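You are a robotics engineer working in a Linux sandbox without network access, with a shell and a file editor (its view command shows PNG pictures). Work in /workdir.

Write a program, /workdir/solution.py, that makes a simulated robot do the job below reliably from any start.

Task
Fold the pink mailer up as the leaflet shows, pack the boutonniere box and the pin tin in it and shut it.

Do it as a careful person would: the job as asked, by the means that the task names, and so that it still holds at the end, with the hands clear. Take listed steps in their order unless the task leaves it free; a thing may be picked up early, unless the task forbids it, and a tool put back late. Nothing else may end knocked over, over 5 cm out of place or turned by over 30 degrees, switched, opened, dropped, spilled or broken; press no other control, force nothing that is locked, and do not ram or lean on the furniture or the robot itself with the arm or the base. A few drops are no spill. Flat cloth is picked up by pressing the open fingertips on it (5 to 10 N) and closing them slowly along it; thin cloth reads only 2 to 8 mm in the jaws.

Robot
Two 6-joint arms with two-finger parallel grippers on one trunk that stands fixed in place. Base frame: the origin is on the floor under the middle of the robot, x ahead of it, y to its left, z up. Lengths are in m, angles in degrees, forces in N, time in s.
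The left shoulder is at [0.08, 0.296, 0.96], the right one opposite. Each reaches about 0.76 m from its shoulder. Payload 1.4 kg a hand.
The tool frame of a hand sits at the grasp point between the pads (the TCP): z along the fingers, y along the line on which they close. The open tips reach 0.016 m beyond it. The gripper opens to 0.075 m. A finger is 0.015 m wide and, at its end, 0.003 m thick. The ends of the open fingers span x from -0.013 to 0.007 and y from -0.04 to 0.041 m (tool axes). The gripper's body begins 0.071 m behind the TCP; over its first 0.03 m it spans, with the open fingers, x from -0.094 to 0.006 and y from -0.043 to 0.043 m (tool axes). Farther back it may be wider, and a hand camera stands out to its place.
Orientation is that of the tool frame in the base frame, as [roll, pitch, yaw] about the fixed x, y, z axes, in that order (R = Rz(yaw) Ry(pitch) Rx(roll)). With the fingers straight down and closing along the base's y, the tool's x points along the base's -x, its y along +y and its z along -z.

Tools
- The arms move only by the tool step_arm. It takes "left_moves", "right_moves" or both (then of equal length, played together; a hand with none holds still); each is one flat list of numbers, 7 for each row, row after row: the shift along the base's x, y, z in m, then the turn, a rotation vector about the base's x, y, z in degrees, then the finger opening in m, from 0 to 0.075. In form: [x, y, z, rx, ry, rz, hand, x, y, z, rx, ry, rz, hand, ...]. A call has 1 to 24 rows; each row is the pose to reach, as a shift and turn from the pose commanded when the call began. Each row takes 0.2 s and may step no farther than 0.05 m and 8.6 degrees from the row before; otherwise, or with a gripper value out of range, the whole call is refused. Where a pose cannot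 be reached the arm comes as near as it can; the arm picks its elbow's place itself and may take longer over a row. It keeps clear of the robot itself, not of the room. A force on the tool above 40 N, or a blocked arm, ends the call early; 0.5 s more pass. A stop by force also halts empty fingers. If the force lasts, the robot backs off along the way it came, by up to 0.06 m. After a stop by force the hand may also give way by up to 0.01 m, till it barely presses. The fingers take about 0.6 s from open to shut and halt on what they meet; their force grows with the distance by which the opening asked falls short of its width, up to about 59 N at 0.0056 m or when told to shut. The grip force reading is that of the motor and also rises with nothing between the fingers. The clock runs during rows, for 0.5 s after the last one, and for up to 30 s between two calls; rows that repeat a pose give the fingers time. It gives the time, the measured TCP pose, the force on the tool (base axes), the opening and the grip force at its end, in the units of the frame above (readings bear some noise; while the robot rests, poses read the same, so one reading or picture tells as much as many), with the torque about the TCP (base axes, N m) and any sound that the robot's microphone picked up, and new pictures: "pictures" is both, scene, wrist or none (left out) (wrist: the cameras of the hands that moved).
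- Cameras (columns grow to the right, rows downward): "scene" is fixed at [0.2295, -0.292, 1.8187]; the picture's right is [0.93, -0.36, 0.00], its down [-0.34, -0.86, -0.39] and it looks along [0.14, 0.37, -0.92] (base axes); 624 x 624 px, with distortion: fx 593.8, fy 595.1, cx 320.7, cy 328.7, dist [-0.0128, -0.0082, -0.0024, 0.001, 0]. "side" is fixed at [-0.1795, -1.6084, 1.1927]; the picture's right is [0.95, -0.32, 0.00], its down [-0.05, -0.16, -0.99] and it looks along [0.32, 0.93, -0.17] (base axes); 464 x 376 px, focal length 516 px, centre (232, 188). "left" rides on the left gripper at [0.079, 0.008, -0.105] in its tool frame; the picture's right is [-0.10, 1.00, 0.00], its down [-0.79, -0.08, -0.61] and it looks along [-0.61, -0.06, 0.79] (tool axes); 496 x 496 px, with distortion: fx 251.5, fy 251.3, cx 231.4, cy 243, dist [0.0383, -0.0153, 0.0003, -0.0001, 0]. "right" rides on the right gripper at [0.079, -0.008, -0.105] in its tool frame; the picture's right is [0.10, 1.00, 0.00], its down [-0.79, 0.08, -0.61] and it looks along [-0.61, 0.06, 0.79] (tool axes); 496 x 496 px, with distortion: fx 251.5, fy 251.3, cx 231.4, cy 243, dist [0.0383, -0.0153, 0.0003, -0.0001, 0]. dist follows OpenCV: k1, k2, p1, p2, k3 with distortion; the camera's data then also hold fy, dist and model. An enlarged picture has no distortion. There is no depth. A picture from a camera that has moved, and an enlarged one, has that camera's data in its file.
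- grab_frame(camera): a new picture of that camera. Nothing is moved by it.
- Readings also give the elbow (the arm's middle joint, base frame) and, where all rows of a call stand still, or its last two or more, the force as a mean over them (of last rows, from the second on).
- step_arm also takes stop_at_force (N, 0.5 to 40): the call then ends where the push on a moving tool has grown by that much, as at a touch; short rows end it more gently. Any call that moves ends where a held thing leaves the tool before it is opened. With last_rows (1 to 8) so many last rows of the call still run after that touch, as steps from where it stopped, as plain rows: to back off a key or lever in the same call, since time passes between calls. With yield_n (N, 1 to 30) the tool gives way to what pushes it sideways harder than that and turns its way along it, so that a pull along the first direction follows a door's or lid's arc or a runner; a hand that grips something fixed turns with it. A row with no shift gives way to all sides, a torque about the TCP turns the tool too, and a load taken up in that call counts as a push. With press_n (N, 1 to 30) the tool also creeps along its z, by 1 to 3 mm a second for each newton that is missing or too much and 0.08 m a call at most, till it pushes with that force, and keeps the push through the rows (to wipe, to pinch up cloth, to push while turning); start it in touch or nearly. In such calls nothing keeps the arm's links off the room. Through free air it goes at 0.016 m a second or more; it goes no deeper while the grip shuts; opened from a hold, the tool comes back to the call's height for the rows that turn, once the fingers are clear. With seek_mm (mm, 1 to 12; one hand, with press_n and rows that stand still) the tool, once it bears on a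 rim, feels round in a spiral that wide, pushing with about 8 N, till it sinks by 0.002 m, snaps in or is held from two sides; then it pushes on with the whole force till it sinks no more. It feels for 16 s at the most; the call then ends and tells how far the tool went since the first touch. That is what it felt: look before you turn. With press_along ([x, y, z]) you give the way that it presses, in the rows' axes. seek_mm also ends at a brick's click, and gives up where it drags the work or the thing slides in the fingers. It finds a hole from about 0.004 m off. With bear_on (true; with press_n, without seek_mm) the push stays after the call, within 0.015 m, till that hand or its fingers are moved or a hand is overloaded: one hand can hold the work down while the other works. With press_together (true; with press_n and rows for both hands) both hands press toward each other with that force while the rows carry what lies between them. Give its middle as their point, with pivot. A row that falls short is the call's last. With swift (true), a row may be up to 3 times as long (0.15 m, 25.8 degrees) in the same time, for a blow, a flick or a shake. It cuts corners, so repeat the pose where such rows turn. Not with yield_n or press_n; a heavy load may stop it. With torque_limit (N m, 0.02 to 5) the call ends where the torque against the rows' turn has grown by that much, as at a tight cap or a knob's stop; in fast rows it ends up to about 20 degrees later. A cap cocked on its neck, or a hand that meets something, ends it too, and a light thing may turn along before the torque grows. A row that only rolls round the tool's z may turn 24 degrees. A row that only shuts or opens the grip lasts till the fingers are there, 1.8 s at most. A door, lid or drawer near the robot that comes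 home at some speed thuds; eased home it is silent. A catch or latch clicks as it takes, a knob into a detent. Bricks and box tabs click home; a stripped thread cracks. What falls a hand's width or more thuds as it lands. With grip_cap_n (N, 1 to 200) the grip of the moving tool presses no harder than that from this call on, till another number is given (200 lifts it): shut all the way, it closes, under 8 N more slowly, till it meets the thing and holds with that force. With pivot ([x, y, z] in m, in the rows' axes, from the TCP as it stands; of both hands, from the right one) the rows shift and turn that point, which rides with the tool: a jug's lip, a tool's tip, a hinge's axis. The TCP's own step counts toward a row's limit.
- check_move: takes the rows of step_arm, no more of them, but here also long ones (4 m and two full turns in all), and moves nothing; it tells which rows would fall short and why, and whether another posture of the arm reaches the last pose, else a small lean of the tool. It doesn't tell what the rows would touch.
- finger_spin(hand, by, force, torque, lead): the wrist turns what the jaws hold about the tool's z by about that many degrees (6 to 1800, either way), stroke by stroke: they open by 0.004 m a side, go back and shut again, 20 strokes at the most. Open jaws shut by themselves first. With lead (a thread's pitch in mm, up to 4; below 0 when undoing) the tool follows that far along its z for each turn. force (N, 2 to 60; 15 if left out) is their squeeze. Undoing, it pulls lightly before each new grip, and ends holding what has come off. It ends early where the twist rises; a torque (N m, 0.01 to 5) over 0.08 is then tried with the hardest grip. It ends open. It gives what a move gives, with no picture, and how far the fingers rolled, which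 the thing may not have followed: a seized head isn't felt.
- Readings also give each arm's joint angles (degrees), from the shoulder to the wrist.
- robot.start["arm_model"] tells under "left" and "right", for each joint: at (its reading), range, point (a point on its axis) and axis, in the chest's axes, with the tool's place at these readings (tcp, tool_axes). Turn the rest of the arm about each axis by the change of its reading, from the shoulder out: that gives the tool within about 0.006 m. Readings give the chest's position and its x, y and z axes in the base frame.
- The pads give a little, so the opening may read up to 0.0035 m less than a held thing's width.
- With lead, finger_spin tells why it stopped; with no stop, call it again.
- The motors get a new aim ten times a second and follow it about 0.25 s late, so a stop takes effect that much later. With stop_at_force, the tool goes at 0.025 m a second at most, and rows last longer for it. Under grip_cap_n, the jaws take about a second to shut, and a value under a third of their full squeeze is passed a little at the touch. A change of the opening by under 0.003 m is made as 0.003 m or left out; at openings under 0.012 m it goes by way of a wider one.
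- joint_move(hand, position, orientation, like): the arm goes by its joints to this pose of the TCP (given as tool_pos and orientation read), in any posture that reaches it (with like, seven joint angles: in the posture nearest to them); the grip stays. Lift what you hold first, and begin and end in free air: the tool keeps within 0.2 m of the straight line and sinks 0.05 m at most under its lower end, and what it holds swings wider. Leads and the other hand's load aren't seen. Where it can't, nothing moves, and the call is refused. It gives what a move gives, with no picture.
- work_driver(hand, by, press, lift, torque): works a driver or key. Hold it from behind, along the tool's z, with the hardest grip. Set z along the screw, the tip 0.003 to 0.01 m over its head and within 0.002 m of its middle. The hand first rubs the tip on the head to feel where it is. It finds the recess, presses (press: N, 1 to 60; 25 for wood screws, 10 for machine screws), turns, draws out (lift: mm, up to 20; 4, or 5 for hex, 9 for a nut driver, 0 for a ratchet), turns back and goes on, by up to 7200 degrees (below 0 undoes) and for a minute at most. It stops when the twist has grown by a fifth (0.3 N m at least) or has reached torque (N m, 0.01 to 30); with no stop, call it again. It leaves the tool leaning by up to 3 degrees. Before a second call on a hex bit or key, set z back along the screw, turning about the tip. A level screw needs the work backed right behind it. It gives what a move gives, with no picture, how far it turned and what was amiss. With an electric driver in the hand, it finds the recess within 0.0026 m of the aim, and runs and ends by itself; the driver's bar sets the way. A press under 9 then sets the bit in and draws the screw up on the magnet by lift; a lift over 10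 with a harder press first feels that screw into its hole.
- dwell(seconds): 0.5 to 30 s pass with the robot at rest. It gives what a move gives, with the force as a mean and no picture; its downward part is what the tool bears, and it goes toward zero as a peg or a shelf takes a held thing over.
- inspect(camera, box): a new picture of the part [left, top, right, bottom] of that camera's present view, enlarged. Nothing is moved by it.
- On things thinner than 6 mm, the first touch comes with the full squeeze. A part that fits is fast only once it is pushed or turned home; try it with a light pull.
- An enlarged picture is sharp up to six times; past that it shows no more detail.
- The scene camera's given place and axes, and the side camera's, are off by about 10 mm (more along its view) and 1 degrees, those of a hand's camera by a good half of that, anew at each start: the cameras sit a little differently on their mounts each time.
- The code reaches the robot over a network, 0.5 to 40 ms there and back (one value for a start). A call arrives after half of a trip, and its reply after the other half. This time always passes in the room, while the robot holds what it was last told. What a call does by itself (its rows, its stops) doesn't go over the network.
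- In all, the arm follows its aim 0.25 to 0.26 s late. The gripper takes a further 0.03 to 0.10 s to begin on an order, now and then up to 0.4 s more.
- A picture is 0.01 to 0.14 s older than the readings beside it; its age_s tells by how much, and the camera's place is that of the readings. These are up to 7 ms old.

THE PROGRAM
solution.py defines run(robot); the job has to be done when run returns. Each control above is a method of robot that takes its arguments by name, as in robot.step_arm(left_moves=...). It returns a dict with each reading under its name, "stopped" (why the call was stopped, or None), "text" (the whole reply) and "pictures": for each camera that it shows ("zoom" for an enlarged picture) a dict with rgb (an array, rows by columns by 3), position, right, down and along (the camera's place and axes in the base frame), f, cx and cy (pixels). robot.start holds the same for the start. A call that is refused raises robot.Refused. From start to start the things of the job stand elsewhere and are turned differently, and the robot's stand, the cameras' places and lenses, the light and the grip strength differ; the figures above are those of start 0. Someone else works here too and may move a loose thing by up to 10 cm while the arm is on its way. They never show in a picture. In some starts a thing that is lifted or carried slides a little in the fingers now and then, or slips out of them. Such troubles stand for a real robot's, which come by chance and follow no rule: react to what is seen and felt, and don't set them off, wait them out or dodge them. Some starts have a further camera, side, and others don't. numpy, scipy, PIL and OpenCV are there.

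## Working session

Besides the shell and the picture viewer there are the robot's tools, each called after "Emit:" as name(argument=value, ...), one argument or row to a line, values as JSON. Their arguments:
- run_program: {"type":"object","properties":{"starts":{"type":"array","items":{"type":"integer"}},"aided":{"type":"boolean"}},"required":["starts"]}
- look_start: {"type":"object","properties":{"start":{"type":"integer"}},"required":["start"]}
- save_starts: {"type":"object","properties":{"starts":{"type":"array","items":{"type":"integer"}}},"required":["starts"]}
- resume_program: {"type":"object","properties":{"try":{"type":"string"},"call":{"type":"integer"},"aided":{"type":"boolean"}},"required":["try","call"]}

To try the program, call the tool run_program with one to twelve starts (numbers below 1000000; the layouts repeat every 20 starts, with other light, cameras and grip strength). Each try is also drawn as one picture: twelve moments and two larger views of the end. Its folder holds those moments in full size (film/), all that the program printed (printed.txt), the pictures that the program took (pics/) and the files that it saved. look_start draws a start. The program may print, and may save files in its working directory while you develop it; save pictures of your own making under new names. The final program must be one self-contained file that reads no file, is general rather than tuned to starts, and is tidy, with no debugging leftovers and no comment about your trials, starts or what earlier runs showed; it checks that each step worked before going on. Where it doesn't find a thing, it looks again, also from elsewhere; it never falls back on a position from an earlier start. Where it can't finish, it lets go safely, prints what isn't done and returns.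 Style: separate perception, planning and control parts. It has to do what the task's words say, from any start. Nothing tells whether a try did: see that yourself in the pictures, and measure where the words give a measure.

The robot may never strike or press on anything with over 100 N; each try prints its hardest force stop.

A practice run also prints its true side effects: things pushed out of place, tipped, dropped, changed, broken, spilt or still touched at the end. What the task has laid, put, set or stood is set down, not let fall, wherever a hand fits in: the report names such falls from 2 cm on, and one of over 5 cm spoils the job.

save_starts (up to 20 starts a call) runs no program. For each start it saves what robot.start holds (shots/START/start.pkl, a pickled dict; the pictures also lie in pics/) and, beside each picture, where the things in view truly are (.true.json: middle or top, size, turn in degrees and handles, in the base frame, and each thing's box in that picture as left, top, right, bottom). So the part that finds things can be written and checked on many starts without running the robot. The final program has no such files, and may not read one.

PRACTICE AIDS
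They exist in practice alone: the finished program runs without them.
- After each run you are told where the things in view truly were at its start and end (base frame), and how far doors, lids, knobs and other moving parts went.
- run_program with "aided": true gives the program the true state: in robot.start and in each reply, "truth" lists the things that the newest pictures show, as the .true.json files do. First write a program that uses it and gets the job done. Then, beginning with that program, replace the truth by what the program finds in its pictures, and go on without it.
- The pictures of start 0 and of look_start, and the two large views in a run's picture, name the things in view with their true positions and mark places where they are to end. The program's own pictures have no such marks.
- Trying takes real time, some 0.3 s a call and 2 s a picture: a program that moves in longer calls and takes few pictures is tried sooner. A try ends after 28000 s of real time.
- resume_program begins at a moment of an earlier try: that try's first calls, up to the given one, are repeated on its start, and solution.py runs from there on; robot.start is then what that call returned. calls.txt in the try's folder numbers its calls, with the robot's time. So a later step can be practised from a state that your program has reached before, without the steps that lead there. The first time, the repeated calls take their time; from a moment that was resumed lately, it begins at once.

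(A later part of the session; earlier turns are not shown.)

```bash
cd /workdir && cat src/c_plan.py
```

```text
from b_percept import *

# ======================================================================================
# Planning
# ======================================================================================

WORLD = vec(0, 0, 0)


class Aim(NamedTuple):
    """Where the fingertips are to be, in the frame of the mailer unless another is named.
    finger picks the pad on that side of the tool's y, or with 0 the point between the two;
    jaws is the opening to ask for where it is to fall short of the width."""
    tip: np.ndarray
    axes: np.ndarray
    width: float = 0.0
    finger: int = 0
    force: tuple = (0, 0, 0)
    jaws: float = None

    def plus(self, *shift):
        return self._replace(tip=self.tip + shift)

    def back(self, distance):
        return self._replace(tip=self.tip - self.axes[:, 2] * distance)

    def level(self, z):
        return self._replace(tip=vec(*self.tip[:2], z))

    def pushing(self, force):
        return self._replace(force=tuple(force))

    def opened(self, width):
        return self._replace(width=width, jaws=None)

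    def riding(self, panel, before, after):
        """This aim, fixed to a panel while the hinges go from some angles to others."""
        (R0, t0), (R1, t1) = panel_frame(before, panel), panel_frame(after, panel)
        return self._replace(tip=R1 @ R0.T @ (self.tip - t0) + t1, axes=R1 @ R0.T @ self.axes)

    def tool(self, frame):
        """The TCP and the tool's axes in the base frame."""
        R = rz(frame[2]) @ self.axes
        return to_world(frame, self.tip) - R @ [0, self.finger * self.width / 2, TIP], R

    def hand(self, frame):
        p, R = self.tool(frame)
        return p + (hand_points(self.width) + TIP * UP) @ R.T


def sin(a):
    return np.sin(np.radians(a))


def cos(a):
    return np.cos(np.radians(a))


def standoff(axes, normal):
    """From a face to the middle of a fingertip whose corner touches it."""
    return normal * (6 * abs(axes[:, 0] @ normal) + 2 * abs(axes[:, 1] @ normal))


def near_finger(axes):
    """Which finger is nearer to the robot when the jaws close along X."""
    return -int(np.sign(axes[0, 1]))


def side_of(flap):
    return LEFT if flap[0] == "l" else RIGHT


# ---- Fingertip paths. Pads stick to card, so each path follows the arc of what it touches.


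def prise_path(flap, hand, back):
    """One fingertip stands inside a flat flap's hinge, the other pinches the flap's cut edge,
    and the hand rolls about the first. Gives the path over the roll, and the span pinched."""
    if flap == "F":
        stand, out, axes, span = (-51.5, 45 * SIDE[hand]), vec(-1, 0, 0), jaws_along(hand, 10), 69.5
    else:
        s = SIDE[side_of(flap)]
        stand, span = ((187, 63.5 * s), 69.3) if flap[1] == "W" else ((0, 153.5 * s), 68.7)
        out, axes = vec(0, s, 0), jaws_across(hand, back)
    finger = -int(np.sign(axes[:, 1] @ out))

    def path(roll):
        return Aim(vec(*stand, CARD + 6 * abs(axes[2, 0])), rotation(np.cross(out, UP) * roll) @ axes, OPEN, finger)
    return path, span


def scoop_path(flap, angle, back):
    """The lower finger goes under a raised side flap and lifts it between the closing jaws."""
    hand = side_of(flap)
    s, axes = SIDE[hand], jaws_across(hand, back, 50)
    edge = vec(187, 132.8 * s, 0) if flap[1] == "W" else vec(0, 222.2 * s, 0)
    depth = np.clip((on_panel({flap: angle}, flap, edge)[2] - 8) / sin(40), 6, 24)

    def path(u):
        now = angle + (40 - angle) * u
        tip = on_panel({flap: now}, flap, edge) - depth * vec(0, s * cos(40), sin(40))
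        return Aim(tip, axes, 30 - 26 * u, s)
    return path


def lift_path(held, wing, angles):
    """The hand that holds a wing swings the lid about the back wall's hinge."""
    before = angles | {wing: 40}

    def path(a):
        return held.riding(wing, before, {"B": a, wing: np.interp(a, [25, 45, 70], [40, 56, 32])})
    return path


def behind_lid(hand, wall):
    """A shut finger behind a lid that leans at an angle, round the back wall's hinge: the path,
    the place beside the lid from which it comes in, and the angle at which it starts."""
    radius, y, back, lag = (102, 62, 5, 9) if wall < 40 else (85, 55, 9, 15)

    def path(a):
        return Aim(vec(56.4 + radius * cos(a) + 7 * sin(a), y * SIDE[hand], radius * sin(a) - 3 * cos(a)),
                   jaws_across(hand, back, np.interp(a, [11, 17, 38], [62, 68, 55])))
    return path, path(wall - lag).plus(0, (190 - y) * SIDE[hand], 0), wall - lag


def front_path(hand, angle):
    """The nearer finger under the front wall's edge, then on its face, round its hinge."""
    axes, y = jaws_along(hand, 28, 28), 60 * SIDE[hand]
    depth = min((on_panel({"F": angle}, "F", [-121, y, 0])[2] - 10) / -axes[2, 2], 20)

    def path(a):
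        if a < 62:
            tip = on_panel({"F": a}, "F", [-121, y, 0]) + axes[:, 2] * depth
        else:
            tip = on_panel({"F": a}, "F", [-121 + depth * cos(28), y + axes[1, 2] * depth, 0])
        return Aim(tip, axes, np.interp(a, [30, 70], [36, 22]), near_finger(axes))
    return path


EAR_POSTURES = {
    "F": ([-22, 10, 60, 120, 160], [(38, 38, -35), (28, 40, -35), (18, 40, -42), (14, 42, -42), (4, 42, -42)]),
    "B": ([-15, 30, 90, 120, 160], [(-12, 48, 35), (-8, 50, 25), (8, 60, 0), (20, 63, 0), (33, 66, 0)]),
}


def ear_path(hand, wall, angles):
    """A shut finger on an ear's outer face; the postures (yaw, lean out, roll) clear the walls."""
    ear, s, (stages, postures) = hand[0] + wall + "E", SIDE[hand], EAR_POSTURES[wall]

    def path(a):
        now = {ear: a, wall: np.interp(a, [0, 40, 90, 150], [angles[wall], 87, 87, 80])}
        yaw, out, roll = (np.interp(a, stages, column) * s for column in zip(*postures))
        axes = rz(yaw) @ rx(-out) @ rz(-roll) @ DOWN
        tip = on_panel(now, ear, [76.4 if wall == "B" else -76.4, 129 * s, 0])
        return Aim(tip + standoff(axes, outside(now, ear)), axes)
    return path


def wall_path(hand, radius, stages):
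    """The inboard finger on the inner wall's outer face, radius from its hinge. Each stage:
    the angles of outer wall, top and inner wall, the hand's lean out and back, its opening."""
    s, names = SIDE[hand], [hand[0] + k for k in "OTI"]

    def path(u):
        *folds, out, back, width = blend(stages, u)
        now, axes = dict(zip(names, folds)), jaws_across(hand, back, out)
        slant, depth = max(0, 100 - out - sum(folds)), 62 - radius
        tip = on_panel(now, names[2], [-12, s * (222.2 - depth * cos(slant)), -depth * sin(slant)])
        tip = tip + standoff(axes, outside(now, names[2]))
        return Aim(vec(*tip[:2], max(tip[2], 8)), axes, width, -s)
    return path


def raise_stages(inner):
    return [(0, 0, inner, 50, 0, 0), (15, 4, inner + 8, 50, 0, 0), (40, 8, inner + 13, 50, 10, 0),
            (65, 8, inner + 13, 50, 15, 0), (88, 8, inner + 13, 48, 20, 0)]


def crease_stages(outer, top, inner):
    """There and back again: the way back leads to where the wall springs."""
    j = inner + 8
    return [(outer - 8, top, inner, 50, 15, 0), (outer, top, inner, 50, 15, 0),
            ((outer + 90) / 2, top + 5, j, 50, 15, 0), (90, top + 10, j, 50, 15, 0), (90, max(40, top + 15), j, 48, 18, 0),
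            (90, max(60, top + 20), j, 42, 20, 0), (90, 80, j, 35, 22, 0), (90, 98, j, 30, 22, 0),
            (90, 75, j, 35, 22, 0), (75, 60, j - 5, 45, 18, 0), (60, 55, inner, 50, 15, 0),
            (45, 50, inner, 50, 15, 0), (35, 45, inner, 50, 15, 0)]


def roll_stages(outer, top, inner):
    return [(outer - 8, top, inner, 42, 20, 75), (outer, top, inner, 42, 20, 75),
            ((outer + 90) / 2, top + 5, inner + 4, 38, 22, 75), (88, top + 10, inner + 8, 32, 25, 75),
            (90, 78, inner + 16, 26, 28, 75), (90, 84, max(54, inner + 20), 20, 30, 64),
            (90, 84, max(72, inner + 24), 12, 30, 44), (90, 80, 86, 7, 30, 28), (90, 76, 96, 4, 30, 18)]


def unwing_path(hand, angles):
    """A shut finger pushes a wing that stands in the side wall's way back past flat."""
    wing = hand[0] + "W"

    def path(u):
        now = {"B": angles["B"], "L": angles["L"] - 22 * u, wing: angles[wing] + (-20 - angles[wing]) * u}
        return Aim(on_panel(now, wing, [187, 122 * SIDE[hand], 2 * CARD]), jaws_along(hand, 55, 20))
    return path


def wing_path(hand, angles):
    """The nearer finger folds a wing of the upright lid; the other then comes behind the lid."""
    wing, axes = hand[0] + "W", jaws_along(hand, 58, -2)

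    def path(a):
        give = np.interp(a, [0, 20, 60, 100, 130, 160], [0, 10, 7, 0, -2, 0])
        now = {"B": angles["B"], "L": angles["L"] + give, wing: a}
        tip = on_panel(now, wing, [186, 117.3 * SIDE[hand], 0]) + standoff(axes, outside(now, wing))
        behind = on_panel(now, "L", [186, 0, 0])[0] + np.interp(a, [90, 125, 145], [25, 10, 0])
        return Aim(tip, axes, np.clip(behind - tip[0], 10, OPEN), near_finger(axes))
    return path


def tuck_grip(hand, lid, tuck):
    """Both pads flat on the tuck."""
    tip = on_panel({"B": 90, "L": lid, "K": tuck}, "K", [265.8, 25 * SIDE[hand], CARD / 2])
    return Aim(tip, ry(-lid - tuck) @ jaws_along(hand, 45))


def shut_path(hand, lid, tuck):
    """The nearer finger folds the tuck past square while the other comes behind the lid; pinched
    so, the lid swings down and the tuck passes inside the front wall. Each stage: the angles
    of lid and tuck, the rear finger's gap, and the pushes of the two fingers."""
    def least(floor, more):
        return max(floor, lid + more)

    stages = [(lid, tuck, 22, 0, 0), (lid + 7, tuck + 8, 18, 1.5, 0), (least(12, 8), max(78, tuck + 14), 14, 3, 0),
              (least(11, 7), max(92, tuck + 20), 9, 3.5, 0), (least(9, 5), 108, 4, 3.5, 0),
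              (least(9, 5), 126, 0, 3.5, 3), (least(25, 8), 126, 0, 3.5, 8), (least(40, 10), 126, 0, 3.5, 8),
              (52, 124, 0, 3.5, 8), (62, 120, 0, 3.5, 8), (70, 114, 0, 3.5, 8)]

    def path(u):
        swing, fold, gap, front, rear = blend(stages, u)
        now = {"B": 90.5, "L": swing, "K": fold}
        tip = on_panel(now, "K", [269.8, -5 * SIDE[hand], 0])
        span = on_panel(now, "L", [203.8, 0, -gap]) - tip
        back = np.clip(np.degrees(np.arctan2(span[2], span[0])), -8, 46)
        axes, normal = jaws_along(hand, 45, back), outside(now, "L")
        width = min(OPEN, span @ normal / (vec(cos(back), 0, sin(back)) @ normal))
        return Aim(tip + 4.2 * vec(-sin(back), 0, cos(back)), axes, width, near_finger(axes),
                   tuple(-outside(now, "K") * front - normal * rear))
    return path


def lid_home_path(hand, width):
    """The rear finger takes the lid on down while the other swings clear of the front wall."""
    def path(a):
        now = {"B": 90.5, "L": a}
        axes, normal = jaws_along(hand, 45, np.interp(a, [70, 78], [46, 4])), outside(now, "L")
        return Aim(on_panel(now, "L", [203.8, -5 * SIDE[hand], 0]) + normal * 3, axes,
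                   np.interp(a, [70, 78], [width, 54]), -near_finger(axes), tuple(-normal * 5))
    return path


# ---- Room for the hands, and where things are to lie


def thing_points(thing, pose):
    rim = thing.rim()[0]
    return to_world(pose, np.vstack([rim, rim + thing.height * UP]))


def grasp(thing, place, yaw, back):
    return Aim(vec(*place[:2], thing.hold), rz(yaw) @ jaws_across(thing.packer, back), OPEN)


def raised(pose, angles):
    """The points of the card that stand up from the table, or None."""
    points = card_points(pose, angles)
    points = points[points[:, 2] > TABLE + 35]
    return points if len(points) else None


def near_pose(pose, goal, shift, turn):
    return norm((pose - goal)[:2]) < shift and abs(pose[2] - goal[2]) < turn


def glide(start, goal, count):
    """Poses on the straight way from one to another."""
    return [start + (goal - start) * u for u in np.linspace(0, 1, count)]


class Slide(NamedTuple):
    """How the flat blank is brought before the robot: the flap that serves as its handle, the
    hand that prises it, the leans back for prising and for holding, and where it is slid to."""
    flap: str
    priser: str
    prise_back: float
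    hold_back: float
    goal: np.ndarray


class Planner:
    """Chooses postures and places from the arms' reach and the map of the table."""

    def __init__(self, chains, room):
        self.chains, self.room = chains, room
        self.home = vec(425, np.clip(room.right + 255, -10, 45), 0)

    def margin(self, hand, aim, frame, obstacles=None):
        """The least room in mm that a pose leaves, with a degree of joint range counted as two."""
        points = aim.hand(frame)
        trunk = norm(np.c_[points[:, 0] - 150, np.abs(points[:, 2] - 850) - 22].clip(0), 1).min()
        rooms = [2 * self.chains[hand].slack(*aim.tool(frame)), trunk - 12, self.room.clearance(points).min()]
        if obstacles is not None:
            rooms.append(norm(points[:, None] - obstacles[None], 2).min() - 12)
        return min(rooms)

    def farthest(self, start, goal, angles, aims=()):
        """The goal, drawn back toward the robot till card and hands clear the leaflet all the way."""
        def room(pose):
            points = to_world(pose, np.vstack([on_panel(angles, k, corner_points(k)) for k in ("K", "lW", "rW")]))
            return self.room.clearance(np.vstack([points, *(aim.hand(pose) for aim in aims)])).min()

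        goal, need = goal.copy(), min(8, room(start) - 2)
        while goal[0] > 275 and min(map(room, glide(start, goal, 8)[1:])) < need:
            goal[0] -= 5
        return goal

    def best_back(self, hand, aims, backs, liked, obstacles=None):
        """Of the leans back, the one that leaves most room; aims gives (aim, frame) pairs for one."""
        rooms = [min(self.margin(hand, aim, frame, obstacles) for aim, frame in aims(back)) for back in backs]
        return max((min(room, 30) - abs(back - liked) / 6, back) for room, back in zip(rooms, backs))

    def prise(self, flap, pose, angles):
        """Room, lean back and hand for prising a flap."""
        def aims(back):
            return [(prise_path(flap, hand, back)[0](roll), pose) for roll in (-3, 16, 34)]

        choices = []
        for hand in SIDE:
            room, back = self.best_back(hand, aims, (-10, 0, 10, 20, 30, 38), 12, raised(pose, angles))
            choices.append((room - 3 * (hand != side_of(flap)), back, hand))
        return max(choices)

    def lift(self, wing, pose):
        """The lean back for holding a wing, and the angle to which the wrist can then lift the lid."""
        def top(back):
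            scoop = scoop_path(wing, 20, back)
            if self.margin(side_of(wing), scoop(0), pose) < 4:
                return 0
            path = lift_path(scoop(1), wing, {})
            return next((a - 5 for a in range(50, 86, 5) if self.margin(side_of(wing), path(a), pose) < 10), 85)

        angle, back = max((top(back), back) for back in (-8, -4, 0, 6))
        return back, max(angle, 55)

    def slides(self, pose, goal, angles, flaps):
        """The ways to slide the mailer by one of some flaps, each with the room it leaves, best first."""
        def aims(back):
            path = scoop_path(flap, 20, back)
            return [(path(0).plus(0, 25 * SIDE[side_of(flap)], 0), pose), (path(1), pose), (path(1), goal)]

        choices = []
        for flap in flaps:
            room, prise_back, priser = self.prise(flap, pose, angles)
            hold_room, hold_back = self.best_back(side_of(flap), aims, (-8, 0, 8, 16), 4)
            choices.append((min(room, hold_room), Slide(flap, priser, prise_back, hold_back, goal)))
        return sorted(choices, key=lambda choice: -choice[0])

    def arrange(self, pose, lifter, places):
        """How to bring the flat blank before the robot, or None if it lies there, and the places to
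        which things must first be moved. The right wing is the last choice, as the box needs that side."""
        goal = self.farthest(pose, vec(370, *self.home[1:]), {})
        placed, plans = near_pose(pose, goal, 22, 5), []
        flaps = [lifter[0] + "W"] if placed else ["lW", "lI", "rI", "rW"]
        for room, slide in self.slides(pose, pose if placed else goal, {}, flaps):
            area = self.work_area(pose, slide)
            moves = {thing: next(self.parking(thing, area), None)
                     for thing, place in places.items() if not self.may_stay(thing, place, area)}
            merit = min(room, 16) - sum(2 if spot is not None else 25 for spot in moves.values()) - 6 * (slide.flap == "rW")
            plans.append((merit, None if placed else slide, {k: v for k, v in moves.items() if v is not None}))
        return max(plans, key=lambda plan: plan[0])[1:]

    def work_area(self, pose, slide):
        """Signed distance from all that the blank and the fingers sweep close above the table."""
        swept = np.zeros(self.room.bare.shape, np.uint8)
        way, wing = glide(pose, slide.goal, 12), side_of(slide.flap) if slide.flap[1] == "W" else LEFT
        for place in way + glide(slide.goal, self.home, 6):
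            for name in NAMES:
                if place[0] <= max(pose[0], slide.goal[0]) or "L" not in lineage(name):
                    self.room.paint(swept, to_world(place, corner_points(name)))
        scoop = scoop_path(slide.flap, 20, slide.hold_back)
        aims = [(scoop(1), place) for place in way] + [(behind_lid(wing, 24)[1], slide.goal)]
        aims += [(scoop(0).plus(0, 25 * SIDE[side_of(slide.flap)], 0), pose),
                 (prise_path(slide.flap, slide.priser, slide.prise_back)[0](0), pose),
                 (prise_path(wing[0] + "W", wing, 30)[0](0), slide.goal)]
        for hand in SIDE:
            aims.append((wall_path(hand, 49, raise_stages(16))(0).plus(0, 20 * SIDE[hand], 0), self.home))
        for aim, frame in aims:
            points = aim.hand(frame)
            self.room.paint(swept, points[points[:, 2] < TABLE + 36])
        return self.room.distances(swept == 0)

    def grasps(self, thing, pose, backs, obstacles=None):
        """Grasps of a thing, best first: room, yaw and lean back."""
        hand, found = thing.packer, []
        for yaw in range(-100, 101, 20) if thing.round else [wrap(pose[2], 180) + k for k in (-180, 0, 180)]:
            for back in backs if abs(yaw) < 150 else []:
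                aim = grasp(thing, pose, yaw, back)
                room = min(self.margin(hand, aim.plus(0, 0, up), WORLD, obstacles) for up in (0, 70))
                found.append((min(room, 25) - abs(yaw) / 30 - abs(back - 20) / 30, yaw, back))
        return sorted(found, reverse=True)

    def is_far(self, thing, pose):
        return norm(pose[:2] - self.chains[thing.packer].points[1, :2]) > 525

    def hook(self, thing, pose):
        """Fingertips behind a thing, and where they draw it to."""
        away = np.r_[pose[:2] - self.chains[thing.packer].points[1, :2], 0]
        yaw = np.degrees(np.arctan2(away[1], away[0]))
        yaw += 0 if thing.round else wrap(pose[2] - yaw, 90)
        depth = to_local((*pose[:2], yaw), thing_points(thing, pose))[:, 0].max()
        hook = Aim(vec(*pose[:2], 11) + rz(yaw)[:, 0] * (depth + 30), rz(yaw) @ jaws_across(thing.packer, 40), 32)
        return hook, hook.plus(*away * -75 / norm(away))

    def standing_card(self):
        angles = dict.fromkeys(HINGES, 90) | dict.fromkeys(("L", "K", "lW", "rW"), 0)
        return card_points(self.home, angles)

    def may_stay(self, thing, pose, area):
        """Whether a thing lies out of the way and can be packed from there."""
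        return (self.room.read(area, thing_points(thing, pose)).min() > 2
                and self.grasps(thing, pose, [35], self.standing_card())[0][0] > 4)

    def parking(self, thing, area):
        """Places for a thing beside the mailer, from the handiest on."""
        s, support = SIDE[thing.packer], self.room.distances(self.room.bare)
        spots = np.array([(x, self.home[1] + s * y, yaw) for x in range(300, 661, 12) for y in range(165, 400, 12)
                          for yaw in ([0] if thing.round else (0, 30, -30))], float)
        costs = norm(spots - [550, self.home[1] + s * 235, 0], 1)
        for i, spot in enumerate(spots):
            rim = to_world(spot, thing.rim()[0][::3])
            room = min(self.room.read(area, rim).min() - 4, self.room.read(support, rim).min())
            costs[i] += 8 * max(0, 14 - room) if room > 0 else np.inf
        for i in np.argsort(costs)[:60]:
            if costs[i] < np.inf and self.grasps(thing, spots[i], [35], self.standing_card())[0][0] > 10:
                yield spots[i]
```

```bash
cd /workdir && cat src/d_control.py
```

```text
from c_plan import *

# ======================================================================================
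# Control
# ======================================================================================


class Blocked(Mishap):
    """An arm was stopped by force or could not go where it was sent."""


def between(a, b, step, turn):
    """Rows from one (TCP, axes, opening) to another, none longer than step and turn."""
    spin = rotvec(b[1] @ a[1].T)
    count = int(max(norm(b[0] - a[0]) / step, norm(spin) / turn)) + 1
    return [(a[0] + (b[0] - a[0]) * u, rotation(spin * u) @ a[1], a[2] + (b[2] - a[2]) * u)
            for u in np.arange(1, count + 1) / count]


def apart(a, b):
    return norm(a[0] - b[0]) + norm(rotvec(a[1] @ b[1].T))


class Arms:
    """Moves the true fingertips, by way of the belief about how the arms misread them."""

    def __init__(self, robot, belief):
        self.robot, self.belief, self.reply, self.heard = robot, belief, robot.start, ""
        self.sent = {hand: (*read_arm(self.reply, hand)[1:], min(OPEN, self.width(hand))) for hand in SIDE}
        self.trail = {hand: [self.sent[hand]] for hand in SIDE}

    # ---- readings

    def width(self, hand):
        return self.reply[hand + "_width"] * 1000

    def upward_force(self, hand):
        return self.reply[hand + "_wrist_force"][2]

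    def tip(self, hand, finger=0, frame=None):
        p, R = self.belief.true_tool(hand, *read_arm(self.reply, hand))
        return to_local(self.belief.pose if frame is None else frame, p + R @ [0, finger * self.width(hand) / 2, TIP])

    def here(self, hand):
        """The present pose as an aim."""
        R = self.belief.true_tool(hand, *read_arm(self.reply, hand))[1]
        return Aim(self.tip(hand), rz(-self.belief.pose[2]) @ R, self.sent[hand][2])

    # ---- rows

    def row_for(self, hand, aim, frame=None):
        """What to command so that the fingers truly get there and push with the aim's force."""
        frame = self.belief.pose if frame is None else frame
        chain, q = self.belief.chains[hand], read_arm(self.reply, hand)[0]
        p, R = goal, goal_axes = aim.tool(frame)
        for _ in range(3):
            q = chain.inverse(p, R, q)[0]
            true, true_axes = self.belief.true_tool(hand, q, p, R)
            p, R = p + goal - true, goal_axes @ true_axes.T @ R
        if any(aim.force):
            pad = p + R @ [0, aim.finger * aim.width / 2, TIP]
            p, R = chain.shifted(q, chain.give(q, pad, rz(frame[2]) @ aim.force), p, R)
        return p, rotation(rotvec(R)), aim.width if aim.jaws is None else aim.jaws

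    def _numbers(self, hand, rows):
        p0, R0, _ = self.sent[hand]
        return [float(x) for p, R, width in rows
                for x in (*(p - p0) / 1000, *rotvec(R @ R0.T), np.clip(width, 0, OPEN) / 1000)]

    def _record(self, hand, rows):
        """Keep the way that a hand came, with its loops cut out."""
        trail = self.trail[hand]
        for row in rows:
            again = [i for i, old in enumerate(trail) if norm(old[0] - row[0]) < 3 and apart(old, row) < 4]
            trail[again[0] if again else len(trail):] = [row]

    def _call(self, rows, options):
        """One call of the robot. Returns how many of its rows were played, and what ended it early."""
        moves = {hand + "_moves": self._numbers(hand, part) for hand, part in rows.items()}
        self.reply = self.robot.step_arm(**moves, **options)
        self.heard += self.reply.get("heard") or ""
        early = re.search(r"(?:stopped in|can:) row (\d+)", self.reply["text"])
        count = len(next(iter(rows.values())))
        count = min(count, int(early.group(1))) if early else count
        for hand, part in rows.items():
            self._record(hand, part[:count])
            self.sent[hand] = part[count - 1]
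            if early or self.reply["stopped"]:
                self.resync(hand)
        return count, str(self.reply["stopped"] or ("short" if early else ""))

    def play(self, ways, step=40.0, turn=8.0, picture=False, **options):
        """Play each hand's rows together. A row that falls short is left out."""
        rows = {hand: [row for a, b in zip([self.sent[hand], *way], way) for row in between(a, b, step, turn)]
                for hand, way in ways.items()}
        count = max(map(len, rows.values()))
        rows = {hand: part + part[-1:] * (count - len(part)) for hand, part in rows.items()}
        done, mishaps = 0, 0
        while done < count:
            shot = {"pictures": "wrist"} if picture and done + 24 >= count else {}
            played, why = self._call({hand: part[done:done + 24] for hand, part in rows.items()}, options | shot)
            done += played
            if not why:
                continue
            mishaps += 1
            off = max(apart(self.sent[hand], part[done - 1]) for hand, part in rows.items())
            if "force" in why or "block" in why or mishaps > 6 or off > 60:
                raise Blocked(why)
            if done < count or "left the tool" in why:
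                done = min(done, count - 1)
                leads = {hand: between(self.sent[hand], part[done], 45, 8) for hand, part in rows.items()}
                lead = max(map(len, leads.values()))
                rows = {hand: leads[hand] + [part[done]] * (lead - len(leads[hand])) + part[done + 1:]
                        for hand, part in rows.items()}
                done, count = 0, lead + count - done - 1

    def can_reach(self, hand, aims, frame):
        rows = [self.row_for(hand, aim, frame) for aim in aims]
        try:
            return "fall short" not in self.robot.check_move(**{hand + "_moves": self._numbers(hand, rows)})["text"]
        except self.robot.Refused:
            return False

    # ---- motions

    def resync(self, hand):
        """Count further moves from where the arm has got to, which takes out its lag."""
        self.sent[hand] = (*read_arm(self.reply, hand)[1:], self.sent[hand][2])

    def move(self, hand, aims, frame=None, **options):
        self.play({hand: [self.row_for(hand, aim, frame) for aim in aims]}, **options)

    def wait(self, seconds):
        self.reply = self.robot.dwell(seconds=seconds)
        self.heard += self.reply.get("heard") or ""

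    def jaws(self, hand, width, cap=200):
        """Open or shut the jaws and wait till they stand. Returns the opening."""
        row = (*self.sent[hand][:2], width)
        self.play({hand: [row] * 4}, grip_cap_n=cap)
        for _ in range(4):
            before = self.width(hand)
            if abs(before - width) < 1:
                break
            self.play({hand: [row]})
            if abs(self.width(hand) - before) < 0.25:
                break
        return self.width(hand)

    def settle(self, hand, aim, frame=None):
        """Bring the tip to rest on an aim in free air."""
        self.move(hand, [aim], frame, step=8)
        for _ in range(3):
            if np.abs(aim.tip - self.tip(hand, aim.finger, frame)).max() < 0.8:
                break
            self.resync(hand)
            self.move(hand, [aim], frame, step=8)
        if norm(aim.tip - self.tip(hand, aim.finger, frame)) > 8:
            raise Blocked("something is in the way")

    def aloft(self, hand, aim, height, frame=None):
        """The row for a place above an aim, turned toward an easy posture as far as the wrist needs."""
        p, R, width = self.row_for(hand, aim.level(max(height, aim.tip[2])), frame)
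        spin = rotvec(jaws_along(hand, 20, 25) @ R.T)
        turned = (rotation(spin * u) @ R for u in np.linspace(0, 1, 8))
        return p, next((axes for axes in turned if self.belief.chains[hand].slack(p, axes) > 3), R), width

    def way_over(self, hand, aim, height, frame=None):
        """Rows that reach an aim from above, crossing no lower than height. A wide turn goes the
        way round that the joints allow."""
        now, chain = self.here(hand), self.belief.chains[hand]
        first = self.aloft(hand, now, height) if now.tip[2] < height - 5 else self.sent[hand]
        last, middle = self.aloft(hand, aim, height, frame), []
        if norm(rotvec(last[1] @ first[1].T)) > 110:
            halfway = (chain.inverse(*first[:2])[0] + chain.inverse(*last[:2])[0]) / 2
            middle = [((first[0] + last[0]) / 2, chain.forward(halfway)[1], last[2])]
        return [first, *middle, last, self.row_for(hand, aim, frame)]

    def over(self, hand, aim, height=150.0, frame=None):
        self.play({hand: self.way_over(hand, aim, height, frame)})
        self.resync(hand)

    def touch(self, hand, aim):
        """Feel down for the surface that is expected at an aim; returns the aim on it."""
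        self.settle(hand, aim.plus(0, 0, 9))
        self.move(hand, [aim.plus(0, 0, 5)], step=4)
        free = self.upward_force(hand)
        for drop in np.arange(2.5, -10, -1.5):
            self.move(hand, [aim.plus(0, 0, drop)])
            if self.upward_force(hand) > min(free, 2) + 4.5:
                break
        return aim.level(np.clip(self.tip(hand, aim.finger)[2], aim.tip[2] - 5, aim.tip[2] + 4) - 0.5)

    def follow(self, hand, path, stations, most=32.0, gain=0.85, lead=(0, 0, 0)):
        """Step along a path against the card, leading the soft arm by what it lags."""
        lead = vec(*lead)
        for station in stations:
            aim = path(station)
            self.move(hand, [aim.plus(*lead)], step=8, turn=5)
            lead = lead + gain * (aim.tip - self.tip(hand, aim.finger))
            lead *= min(1, most / (norm(lead) + 1e-9))
        return lead

    def ease_back(self, hand, path, stations, lead):
        """Go back along a path with the card as it springs, letting the lead run out."""
        fading = np.linspace(0.85, -0.4, len(stations)).clip(0)
        self.move(hand, [path(u).plus(*lead * k) for u, k in zip(stations, fading)], step=12)

    def retreat(self, hand):
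        """After a mishap, go back the way that the hand came."""
        way = self.trail[hand][::-1]
        for start in range(0, len(way), 8):
            try:
                self.play({hand: way[start:start + 8]}, step=15, grip_cap_n=200)
            except Blocked:
                continue
        self.resync(hand)
        self.trail[hand] = [self.sent[hand]]
```

```bash
cd /workdir && sed -n 1,430p src/e_job.py
```

```text
from d_control import *

# ======================================================================================
# The job
# ======================================================================================


class Unfinished(Exception):
    """A step could not be done."""


class Hands:
    """What all steps share: looking, going out and back, holding the card down, trying again."""

    def __init__(self, robot):
        self.belief = Belief({hand: Chain(robot.start, hand) for hand in SIDE})
        self.arms, self.eyes = Arms(robot, self.belief), Eyes(robot, self.belief)
        self.planner, self.holder = None, None

    def angle(self, hinge):
        return self.belief.angles[hinge]

    def about(self, hinge, doubt):
        return self.angle(hinge), self.angle(hinge) - doubt, self.angle(hinge) + doubt

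    def picture(self, camera):
        return self.eyes.whole(camera, self.arms.reply)

    def look(self, *hands, shift=2.5, **doubts):
        return self.eyes.look(self.arms.reply, ["scene", *hands], shift, doubts)

    def glance(self, hand, shift=0.7, **doubts):
        return self.eyes.look(self.arms.reply, [hand], shift, doubts)[0]

    def withdraw(self, *hands):
        """Up, and out to where the hand's camera overlooks the mailer."""
        ways, middle = {}, self.planner.home[1] if self.planner else 0
        for hand in hands:
            station = Aim(vec(380, middle + 225 * SIDE[hand], 175), jaws_along(hand, 35, 10), OPEN)
            ways[hand] = self.arms.way_over(hand, station, 175, WORLD)
        self.arms.play(ways, grip_cap_n=200)
        for hand in hands:
            self.arms.resync(hand)
            self.arms.trail[hand] = [self.arms.sent[hand]]

    def approach(self, hand, aim, height=150.0):
        """Go to an aim near the card and check from there that the card lies as believed."""
        self.arms.over(hand, aim, height)
        self.arms.move(hand, [aim] * 2)
        before = self.belief.pose
        self.glance(hand)
        if norm((self.belief.pose - before) * [1, 1, 3]) > 20:
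            raise Blocked("the mailer has moved")

    @contextmanager
    def holding(self, hand, aim, force, lead_in=25.0, height=150.0):
        """Keep the card from sliding: a shut finger comes in along its axis and presses on it."""
        aim = aim._replace(tip=aim.tip + standoff(aim.axes, UP))
        self.approach(hand, aim.back(lead_in), height)
        self.arms.move(hand, [aim.back(15)], step=12)
        aim = self.arms.touch(hand, aim)
        with self.pressing(hand, aim, force):
            yield
        self.arms.move(hand, [aim.plus(0, 0, 8).back(lead_in)], step=20)
        self.withdraw(hand)

    @contextmanager
    def pressing(self, hand, aim, force):
        force = vec(*force)
        self.arms.move(hand, [aim.pushing(force * k) for k in (0.25, 0.5, 0.75, 1)], step=6)
        self.holder = hand
        yield
        self.holder = None
        self.arms.move(hand, [aim.pushing(force * k) for k in (0.75, 0.5, 0.25, 0)], step=6)
        if not aim.width:
            self.arms.move(hand, [aim.plus(0, 0, 8)], step=5)

    def back_off(self, *hands):
        """After a mishap: the working hand goes back the way it came, then the one that holds."""
        for hand in sorted(hands, key=lambda hand: hand == self.holder):
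            self.arms.retreat(hand)
        if self.holder in hands:
            self.holder = None

    def achieve(self, what, hand, act, check, good, enough=None, tries=3):
        """Act and look till the result is good; after the last try, enough will do."""
        for _ in range(tries):
            if good():
                return
            try:
                act()
            except Blocked:
                self.back_off(hand)
            check()
        if not (enough or good)():
            raise Unfinished(what)

    def bend(self, what, hand, act, hinge, doubt, good, enough, **others):
        """Work a hinge till it rests at an angle that is good, or in the end at least enough."""
        self.achieve(what, hand, act, lambda: self.look(hand, **{hinge: doubt}, **others),
                     lambda: self.angle(hinge) >= good, lambda: self.angle(hinge) >= enough)


class Job(Hands):
    def __init__(self, robot):
        super().__init__(robot)
        self.places, self.first = {}, LEFT

    def steps(self):
        return [
            ("find the mailer", self.survey),
            ("slide the mailer before the robot", self.position),
            ("lift the lid", self.lift_lid),
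            ("loosen the walls from the table", self.loosen_walls),
            ("fold up the back wall", self.back_wall),
            ("fold up the front wall", self.front_wall),
            ("fold in the first two ears", self.first_ears),
            ("fold in the other ears and roll the first side wall", self.first_side),
            ("roll the second side wall", self.second_side),
            ("pack the boutonniere box", lambda: self.pack(BOX)),
            ("pack the pin tin", lambda: self.pack(TIN)),
            ("fold in the lid's wings", self.wings),
            ("tuck in and shut the lid", self.shut),
        ]

    # ---- Looking round

    def stand_aside(self):
        ways = {}
        for hand, s in SIDE.items():
            p, R, _ = self.arms.sent[hand]
            ways[hand] = [(vec(*p[:2], max(p[2], 965)), R, OPEN), (vec(170, 600 * s, 990), rz(60 * s) @ DOWN, OPEN)]
        self.arms.play(ways)

    def come_in(self):
        self.arms.play({hand: [(vec(360, 200 * s, 970), DOWN, OPEN)] for hand, s in SIDE.items()})

    def calibrate(self):
        """Show both hands' cameras the blank from several postures. Returns how well it fitted."""
        views = {hand: [] for hand in SIDE}
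        for x, y, z, jaws, lean in [(360, 140, 130, jaws_across, (0, 0)), (420, 120, 70, jaws_across, (25, 10)),
                                    (400, 160, 90, jaws_across, (5, 45)), (420, 120, 150, jaws_along, (45, 0)),
                                    (360, 140, 70, jaws_along, (25, 25)), (380, 160, 70, jaws_along, (5, 0))]:
            self.arms.play({hand: [(*Aim(vec(x, y * s, z), jaws(hand, *lean)).tool(WORLD), OPEN)] * 2
                            for hand, s in SIDE.items()}, picture=True)
            for hand in SIDE:
                views[hand].append(View(hand, self.arms.reply["pictures"][hand], self.arms.reply))
        for hand in SIDE:
            self.belief.see_fingertips(views[hand])
        shares = [[self.belief.see(view) for view in pair] for pair in zip(*views.values())]
        return np.median(shares, 0).min()

    def survey(self):
        blank = self.belief.clone()
        for _ in range(3):
            self.belief.adopt(blank)
            self.stand_aside()
            scene = self.picture("scene")
            self.belief.expect_pose(vec(400, 0, 0), 50, 20)
            self.belief.expect_pose(self.belief.search(scene, range(-180, 180, 5))[0], 12, 3)
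            share = self.belief.see(scene)
            self.look(shift=0)
            self.come_in()
            if share > 0.4 and self.calibrate() > 0.5:
                break
            self.withdraw(*SIDE)
        else:
            raise Unfinished("the flat mailer is not to be seen")
        self.withdraw(*SIDE)
        self.belief.place(scene)
        covers = [to_world(self.belief.pose, corner_points(name)) for name in NAMES]
        for thing in (BOX, TIN):
            self.places[thing] = find_thing(scene, thing, (450, 60), (320, 480))
            if self.places[thing] is None:
                self.locate(thing)
            covers.append(thing_points(thing, self.places[thing]))
        self.planner = Planner(self.belief.chains, Room(scene, covers))
        self.look(*SIDE)

    def locate(self, thing):
        """Find the box or the tin on the table: as the arms stand, with them aside, then by hand."""
        hand, table = thing.packer, ((450, 60), (320, 480))
        place = find_thing(self.picture("scene"), thing, *table)
        if place is None:
            self.stand_aside()
            place = find_thing(self.picture("scene"), thing, *table)
            self.come_in()
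            for x, y in ((400, 300), (500, 300), (400, 150)):
                if place is None:
                    self.arms.move(hand, [Aim(vec(x, y * SIDE[hand], 230), jaws_across(hand), OPEN)] * 2, WORLD)
                    place = find_thing(self.picture(hand), thing, (x + 40, y * SIDE[hand]), (200, 200))
            self.withdraw(*SIDE)
        if place is None:
            raise Unfinished(f"the {thing.name} is not to be seen")
        self.places[thing] = place

    # ---- Carrying the box and the tin

    def holds(self, thing):
        return abs(self.arms.width(thing.packer) - thing.width) < 5

    def pick(self, thing, backs, obstacles=None):
        """Take a thing from the table and lift it a little. Returns the grasp and its lean back."""
        hand, arms = thing.packer, self.arms
        for _ in range(5):
            place = self.places[thing]
            choices = [choice for choice in self.planner.grasps(thing, place, backs, obstacles)[:5] if choice[0] > -25]
            if self.planner.is_far(thing, place) and not (choices and choices[0][0] > 12):
                self.draw_in(thing)
                continue
            reached = (c for c in choices if arms.can_reach(
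                hand, [grasp(thing, place, *c[1:]).plus(0, 0, up) for up in (70, 0)], WORLD))
            choice = next(reached, choices[0] if choices else None)
            if choice is None:
                raise Unfinished(f"the {thing.name} is out of reach")
            _, yaw, back = choice
            above = grasp(thing, place, yaw, back).plus(0, 0, 55)
            arms.over(hand, above, 175, WORLD)
            arms.move(hand, [above] * 2, WORLD)
            view = self.picture(hand)
            self.belief.see(view)
            seen = find_thing(view, thing, place[:2], (50, 50))
            if seen is not None:
                self.places[thing], turn = seen, wrap(seen[2] - place[2], 180)
                if norm(seen[:2] - place[:2]) > 25 or abs(turn) > 15:
                    continue
                aim = grasp(thing, seen, yaw + turn, back)
                arms.move(hand, [aim.plus(0, 0, 35), aim.plus(0, 0, 6)], WORLD, step=12)
                arms.settle(hand, aim, WORLD)
                arms.jaws(hand, thing.width - 16, 15)
                aim = aim._replace(jaws=thing.width - 16)
                if self.holds(thing):
                    arms.move(hand, [aim.plus(0, 0, 18)], WORLD, step=10)
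                if self.holds(thing):
                    return aim, back
                arms.jaws(hand, OPEN)
            self.withdraw(hand)
            self.locate(thing)
        raise Unfinished(f"the {thing.name} could not be picked up")

    def draw_in(self, thing):
        """Hook two fingertips behind a thing that lies too far out, and draw it nearer."""
        hand, arms = thing.packer, self.arms
        hook, drawn = self.planner.hook(thing, self.places[thing])
        arms.over(hand, hook.plus(0, 0, 40), 90, WORLD)
        arms.settle(hand, hook, WORLD)
        arms.move(hand, [drawn, drawn._replace(tip=(3 * drawn.tip + hook.tip) / 4).plus(0, 0, 45)], WORLD, step=10)
        self.withdraw(hand)
        self.look()
        self.locate(thing)

    def set_down(self, thing, aim, frame=None):
        """Lower a carried thing and let go. Returns whether it was still in the fingers."""
        hand, arms = thing.packer, self.arms
        aim = aim._replace(jaws=thing.width - 16)
        if self.holds(thing):
            arms.resync(hand)
            arms.move(hand, [aim.plus(0, 0, 12)], frame, step=12)
            arms.settle(hand, aim.plus(0, 0, 1), frame)
        held = self.holds(thing)
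        arms.jaws(hand, thing.width + 8)
        arms.move(hand, [aim.opened(thing.width + 8).plus(0, 0, 85)], frame, step=12)
        self.withdraw(hand)
        return held

    def park(self, thing, spot):
        """Move a thing out of the way of the folding, to where it can be packed from."""
        hand = thing.packer
        backs = [back for back in (-25, 0, 20, 35) if self.planner.grasps(thing, spot, [back])[0][0] > 0]
        aim, back = self.pick(thing, backs or [35])
        end = grasp(thing, spot, self.planner.grasps(thing, spot, [back])[0][1], back)._replace(jaws=aim.jaws)
        self.arms.move(hand, [aim.plus(0, 0, 22), end.plus(0, 0, 22)], WORLD, step=20, turn=6)
        self.places[thing] = spot
        if not self.set_down(thing, end, WORLD):
            self.locate(thing)

    def pack(self, thing):
        hand, arms = thing.packer, self.arms
        for _ in range(3):
            self.recentre()
            aim, _ = self.pick(thing, [35], self.planner.standing_card())
            berth = Aim(vec(*thing.berth, CARD + 0.5 + thing.hold), jaws_across(hand, 35), jaws=aim.jaws)
            beside = berth._replace(tip=vec(-8, 225 * SIDE[hand], thing.hold + 25))
            outward = max(0, 225 - SIDE[hand] * to_local(self.belief.pose, aim.tip)[1]) * SIDE[hand]
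            way = [arms.row_for(hand, aim.plus(0, y, 25), WORLD) for y in (0, outward)]
            arms.play({hand: [*way, arms.row_for(hand, beside)]}, 20, 6)
            self.look()
            if self.holds(thing):
                arms.move(hand, [beside.level(berth.tip[2] + 80), berth.plus(-6, 0, 80)], step=20)
                held = self.set_down(thing, berth)
            else:
                held = False
                arms.jaws(hand, OPEN)
                self.withdraw(hand)
            scene = self.look()[0]
            middle = to_world(self.belief.pose, [0, 0, 0])[:2]
            if held or find_thing(scene, thing, middle, (40, 60), CARD) is not None:
                return
            self.locate(thing)
        raise Unfinished(f"the {thing.name} is not in the mailer")

    # ---- Placing the flat blank

    def prise(self, flap, good=17):
        """Bend a flat flap up far enough for a finger to get under it."""
        _, back, hand = self.planner.prise(flap, self.belief.pose, self.belief.angles)
        (path, span), arms, top = prise_path(flap, hand, back), self.arms, 34

        def act():
            self.approach(hand, path(-2.5).plus(0, 0, 35), 60 if arms.here(hand).tip[2] < 100 else 150)
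            z = arms.touch(hand, path(-2.5)).tip[2]

            def at(roll, width, jaws, force=20):
                return path(roll).level(z)._replace(width=width, jaws=jaws, force=(0, 0, -force))

            arms.move(hand, [at(-2.5, OPEN, OPEN, 10), at(-2.5, OPEN, OPEN)])
            arms.move(hand, [at(-2.5, span, span - 8)] * 5, grip_cap_n=10)
            width, roll = arms.width(hand), -2.5
            if width > span - 6:
                arms.move(hand, [at(a, width - a / 25, span - 14) for a in np.linspace(roll, top, 7)[1:]])
                arms.wait(4)
                roll = top
            rolls = np.linspace(roll, min(roll, top - 20), 4)
            arms.move(hand, [at(roll, 70, OPEN)] * 2 + [at(a, OPEN, OPEN, f) for a, f in zip(rolls[1:], (12, 6, 0))],
                      grip_cap_n=200)
            arms.move(hand, [at(rolls[-1], OPEN, OPEN, 0).plus(0, 0, 4)], step=4)
            arms.move(hand, [path(rolls[-1]).plus(0, 0, 30), path(-2.5).plus(0, 0, 55), path(-2.5).plus(0, 0, 55)], step=15)
            arms.resync(hand)

        if self.angle(flap) < good:
            self.achieve("a flap does not come off the table", hand, act,
                         lambda: self.look(hand, **{flap: (min(self.angle(flap) + 9, 22), 0, 34)}),
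                         lambda: self.angle(flap) >= good, lambda: self.angle(flap) >= 12, tries=4)
            self.withdraw(hand)

    def scoop(self, flap, back):
        """Take a raised side flap by its faces. Returns whether it is in the jaws."""
        hand, arms, s = side_of(flap), self.arms, SIDE[side_of(flap)]

        def at(u, *shift):
            aim = scoop_path(flap, self.angle(flap), back)(u).plus(*shift)
            return aim.riding(PANELS[flap][0], {}, self.belief.angles)

        self.approach(hand, at(0, 0, 28 * s, 25))
        arms.settle(hand, at(0, 0, 28 * s, 1))
        arms.move(hand, [at(u, 0, 0, 0) for u in np.linspace(0, 1, 6)], step=5)
        return 1 < arms.jaws(hand, 0, 25) < 7

    def drag(self, slide):
        """Slide the mailer along the table by a flap."""
        hand, arms, flap = side_of(slide.flap), self.arms, slide.flap
        for _ in range(2 if self.scoop(flap, slide.hold_back) else 0):
            held, start = arms.here(hand), self.belief.pose
            arms.resync(hand)
            arms.play({hand: [arms.row_for(hand, held, pose) for pose in glide(start, slide.goal, 6)]}, 10, 2.5)
            self.belief.expect_pose(slide.goal, 8, 4)
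            self.look(**{flap: (40, 20, 52)})
            if self.lies_at(slide.goal, 6, 2):
                break
        arms.jaws(hand, 8)
        path = scoop_path(flap, 20, slide.hold_back)
        arms.move(hand, [path(u) for u in (0.75, 0.5, 0.25, 0)] + [path(0).plus(0, 35 * SIDE[hand], 3)], step=6)
        self.withdraw(hand)
        self.look(*SIDE, shift=6, **{flap: (24, 0, 40)})

    def lies_at(self, goal, shift, turn):
        return near_pose(self.belief.pose, goal, shift, turn)

    def position(self):
        for _ in range(5):
            self.first = max(SIDE, key=lambda hand: self.angle(hand[0] + "W") + 5 * SIDE[hand])
            slide, moves = self.planner.arrange(self.belief.pose, self.first, self.places)
            for thing, spot in moves.items():
                self.park(thing, spot)
            if slide is None:
                return
            self.prise(slide.flap)
            self.drag(slide)
            scene = self.picture("scene")
            for thing, place in self.places.items():
                seen = find_thing(scene, thing, place[:2], (120, 120))
                self.places[thing] = place if seen is None else seen
        raise Unfinished("the blank does not lie where it can be folded")

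    # ---- Back and front wall

    def swing_lid(self, top, seconds, rest):
        """Push the lid from behind to an angle, hold it there, and let it come back to rest."""
        hand, arms = self.first, self.arms
        path, beside, start = behind_lid(hand, self.angle("B"))
        self.approach(hand, beside.level(max(beside.tip[2], 40)))
        arms.settle(hand, beside)
        arms.move(hand, [path(start)], step=10)
        lead = arms.follow(hand, path, [*np.linspace(start + 12, top, 10), top, top], most=32)
        arms.wait(seconds)
        arms.ease_back(hand, path, np.linspace(top - 9, rest - 22, 9), lead)
        arms.move(hand, [path(rest - 22).plus(0, 135 * SIDE[hand], 0)], step=20)
        self.belief.loosen(lBE=3, rBE=3)
        self.withdraw(hand)

    def lift_lid(self):
        """The lid is lifted by a wing till it stays ajar, then pushed on from behind. That gives
        the back wall its first crease."""
        hand, arms, s = self.first, self.arms, SIDE[self.first]
        wing = hand[0] + "W"

        def lift():
            back, top = self.planner.lift(wing, self.belief.pose)
            if self.scoop(wing, back):
                path = lift_path(arms.here(hand), wing, self.belief.angles)
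                arms.resync(hand)
                lead = arms.follow(hand, path, np.linspace(self.angle("B") + 8, top, 9), most=12)
                arms.wait(8)
                arms.ease_back(hand, path, np.linspace(top - 9, top / 2 - 8, 5), lead)
            arms.jaws(hand, 24)
            arms.move(hand, [arms.here(hand).back(60)], step=8)
            self.withdraw(hand)
            self.belief.loosen(**dict.fromkeys(("L", "K", "lBE", "rBE", OTHER[hand][0] + "W"), 2))

        if self.angle("B") < 18:
            self.prise(wing)
        if self.angle("B") < 40:
            with self.holding(OTHER[hand], Aim(vec(-18, -18 * s, CARD), jaws_along(OTHER[hand], 14, 17)), (0, 0, -20)):
                self.bend("the lid does not stay ajar", hand, lift, "B", (27, 0, 50), 18, 14, **{wing: (32, 0, 56)})
                self.bend("the lid does not stay up", hand, lambda: self.swing_lid(108, 5, 52), "B", (52, 10, 76), 40, 34,
                          **{wing: (32, 0, 56)})

    def bring_out(self, shift, turn):
        """Slide the mailer by a side flap as far out as the leaflet allows, if it is that far off."""
        angles = self.belief.angles
```

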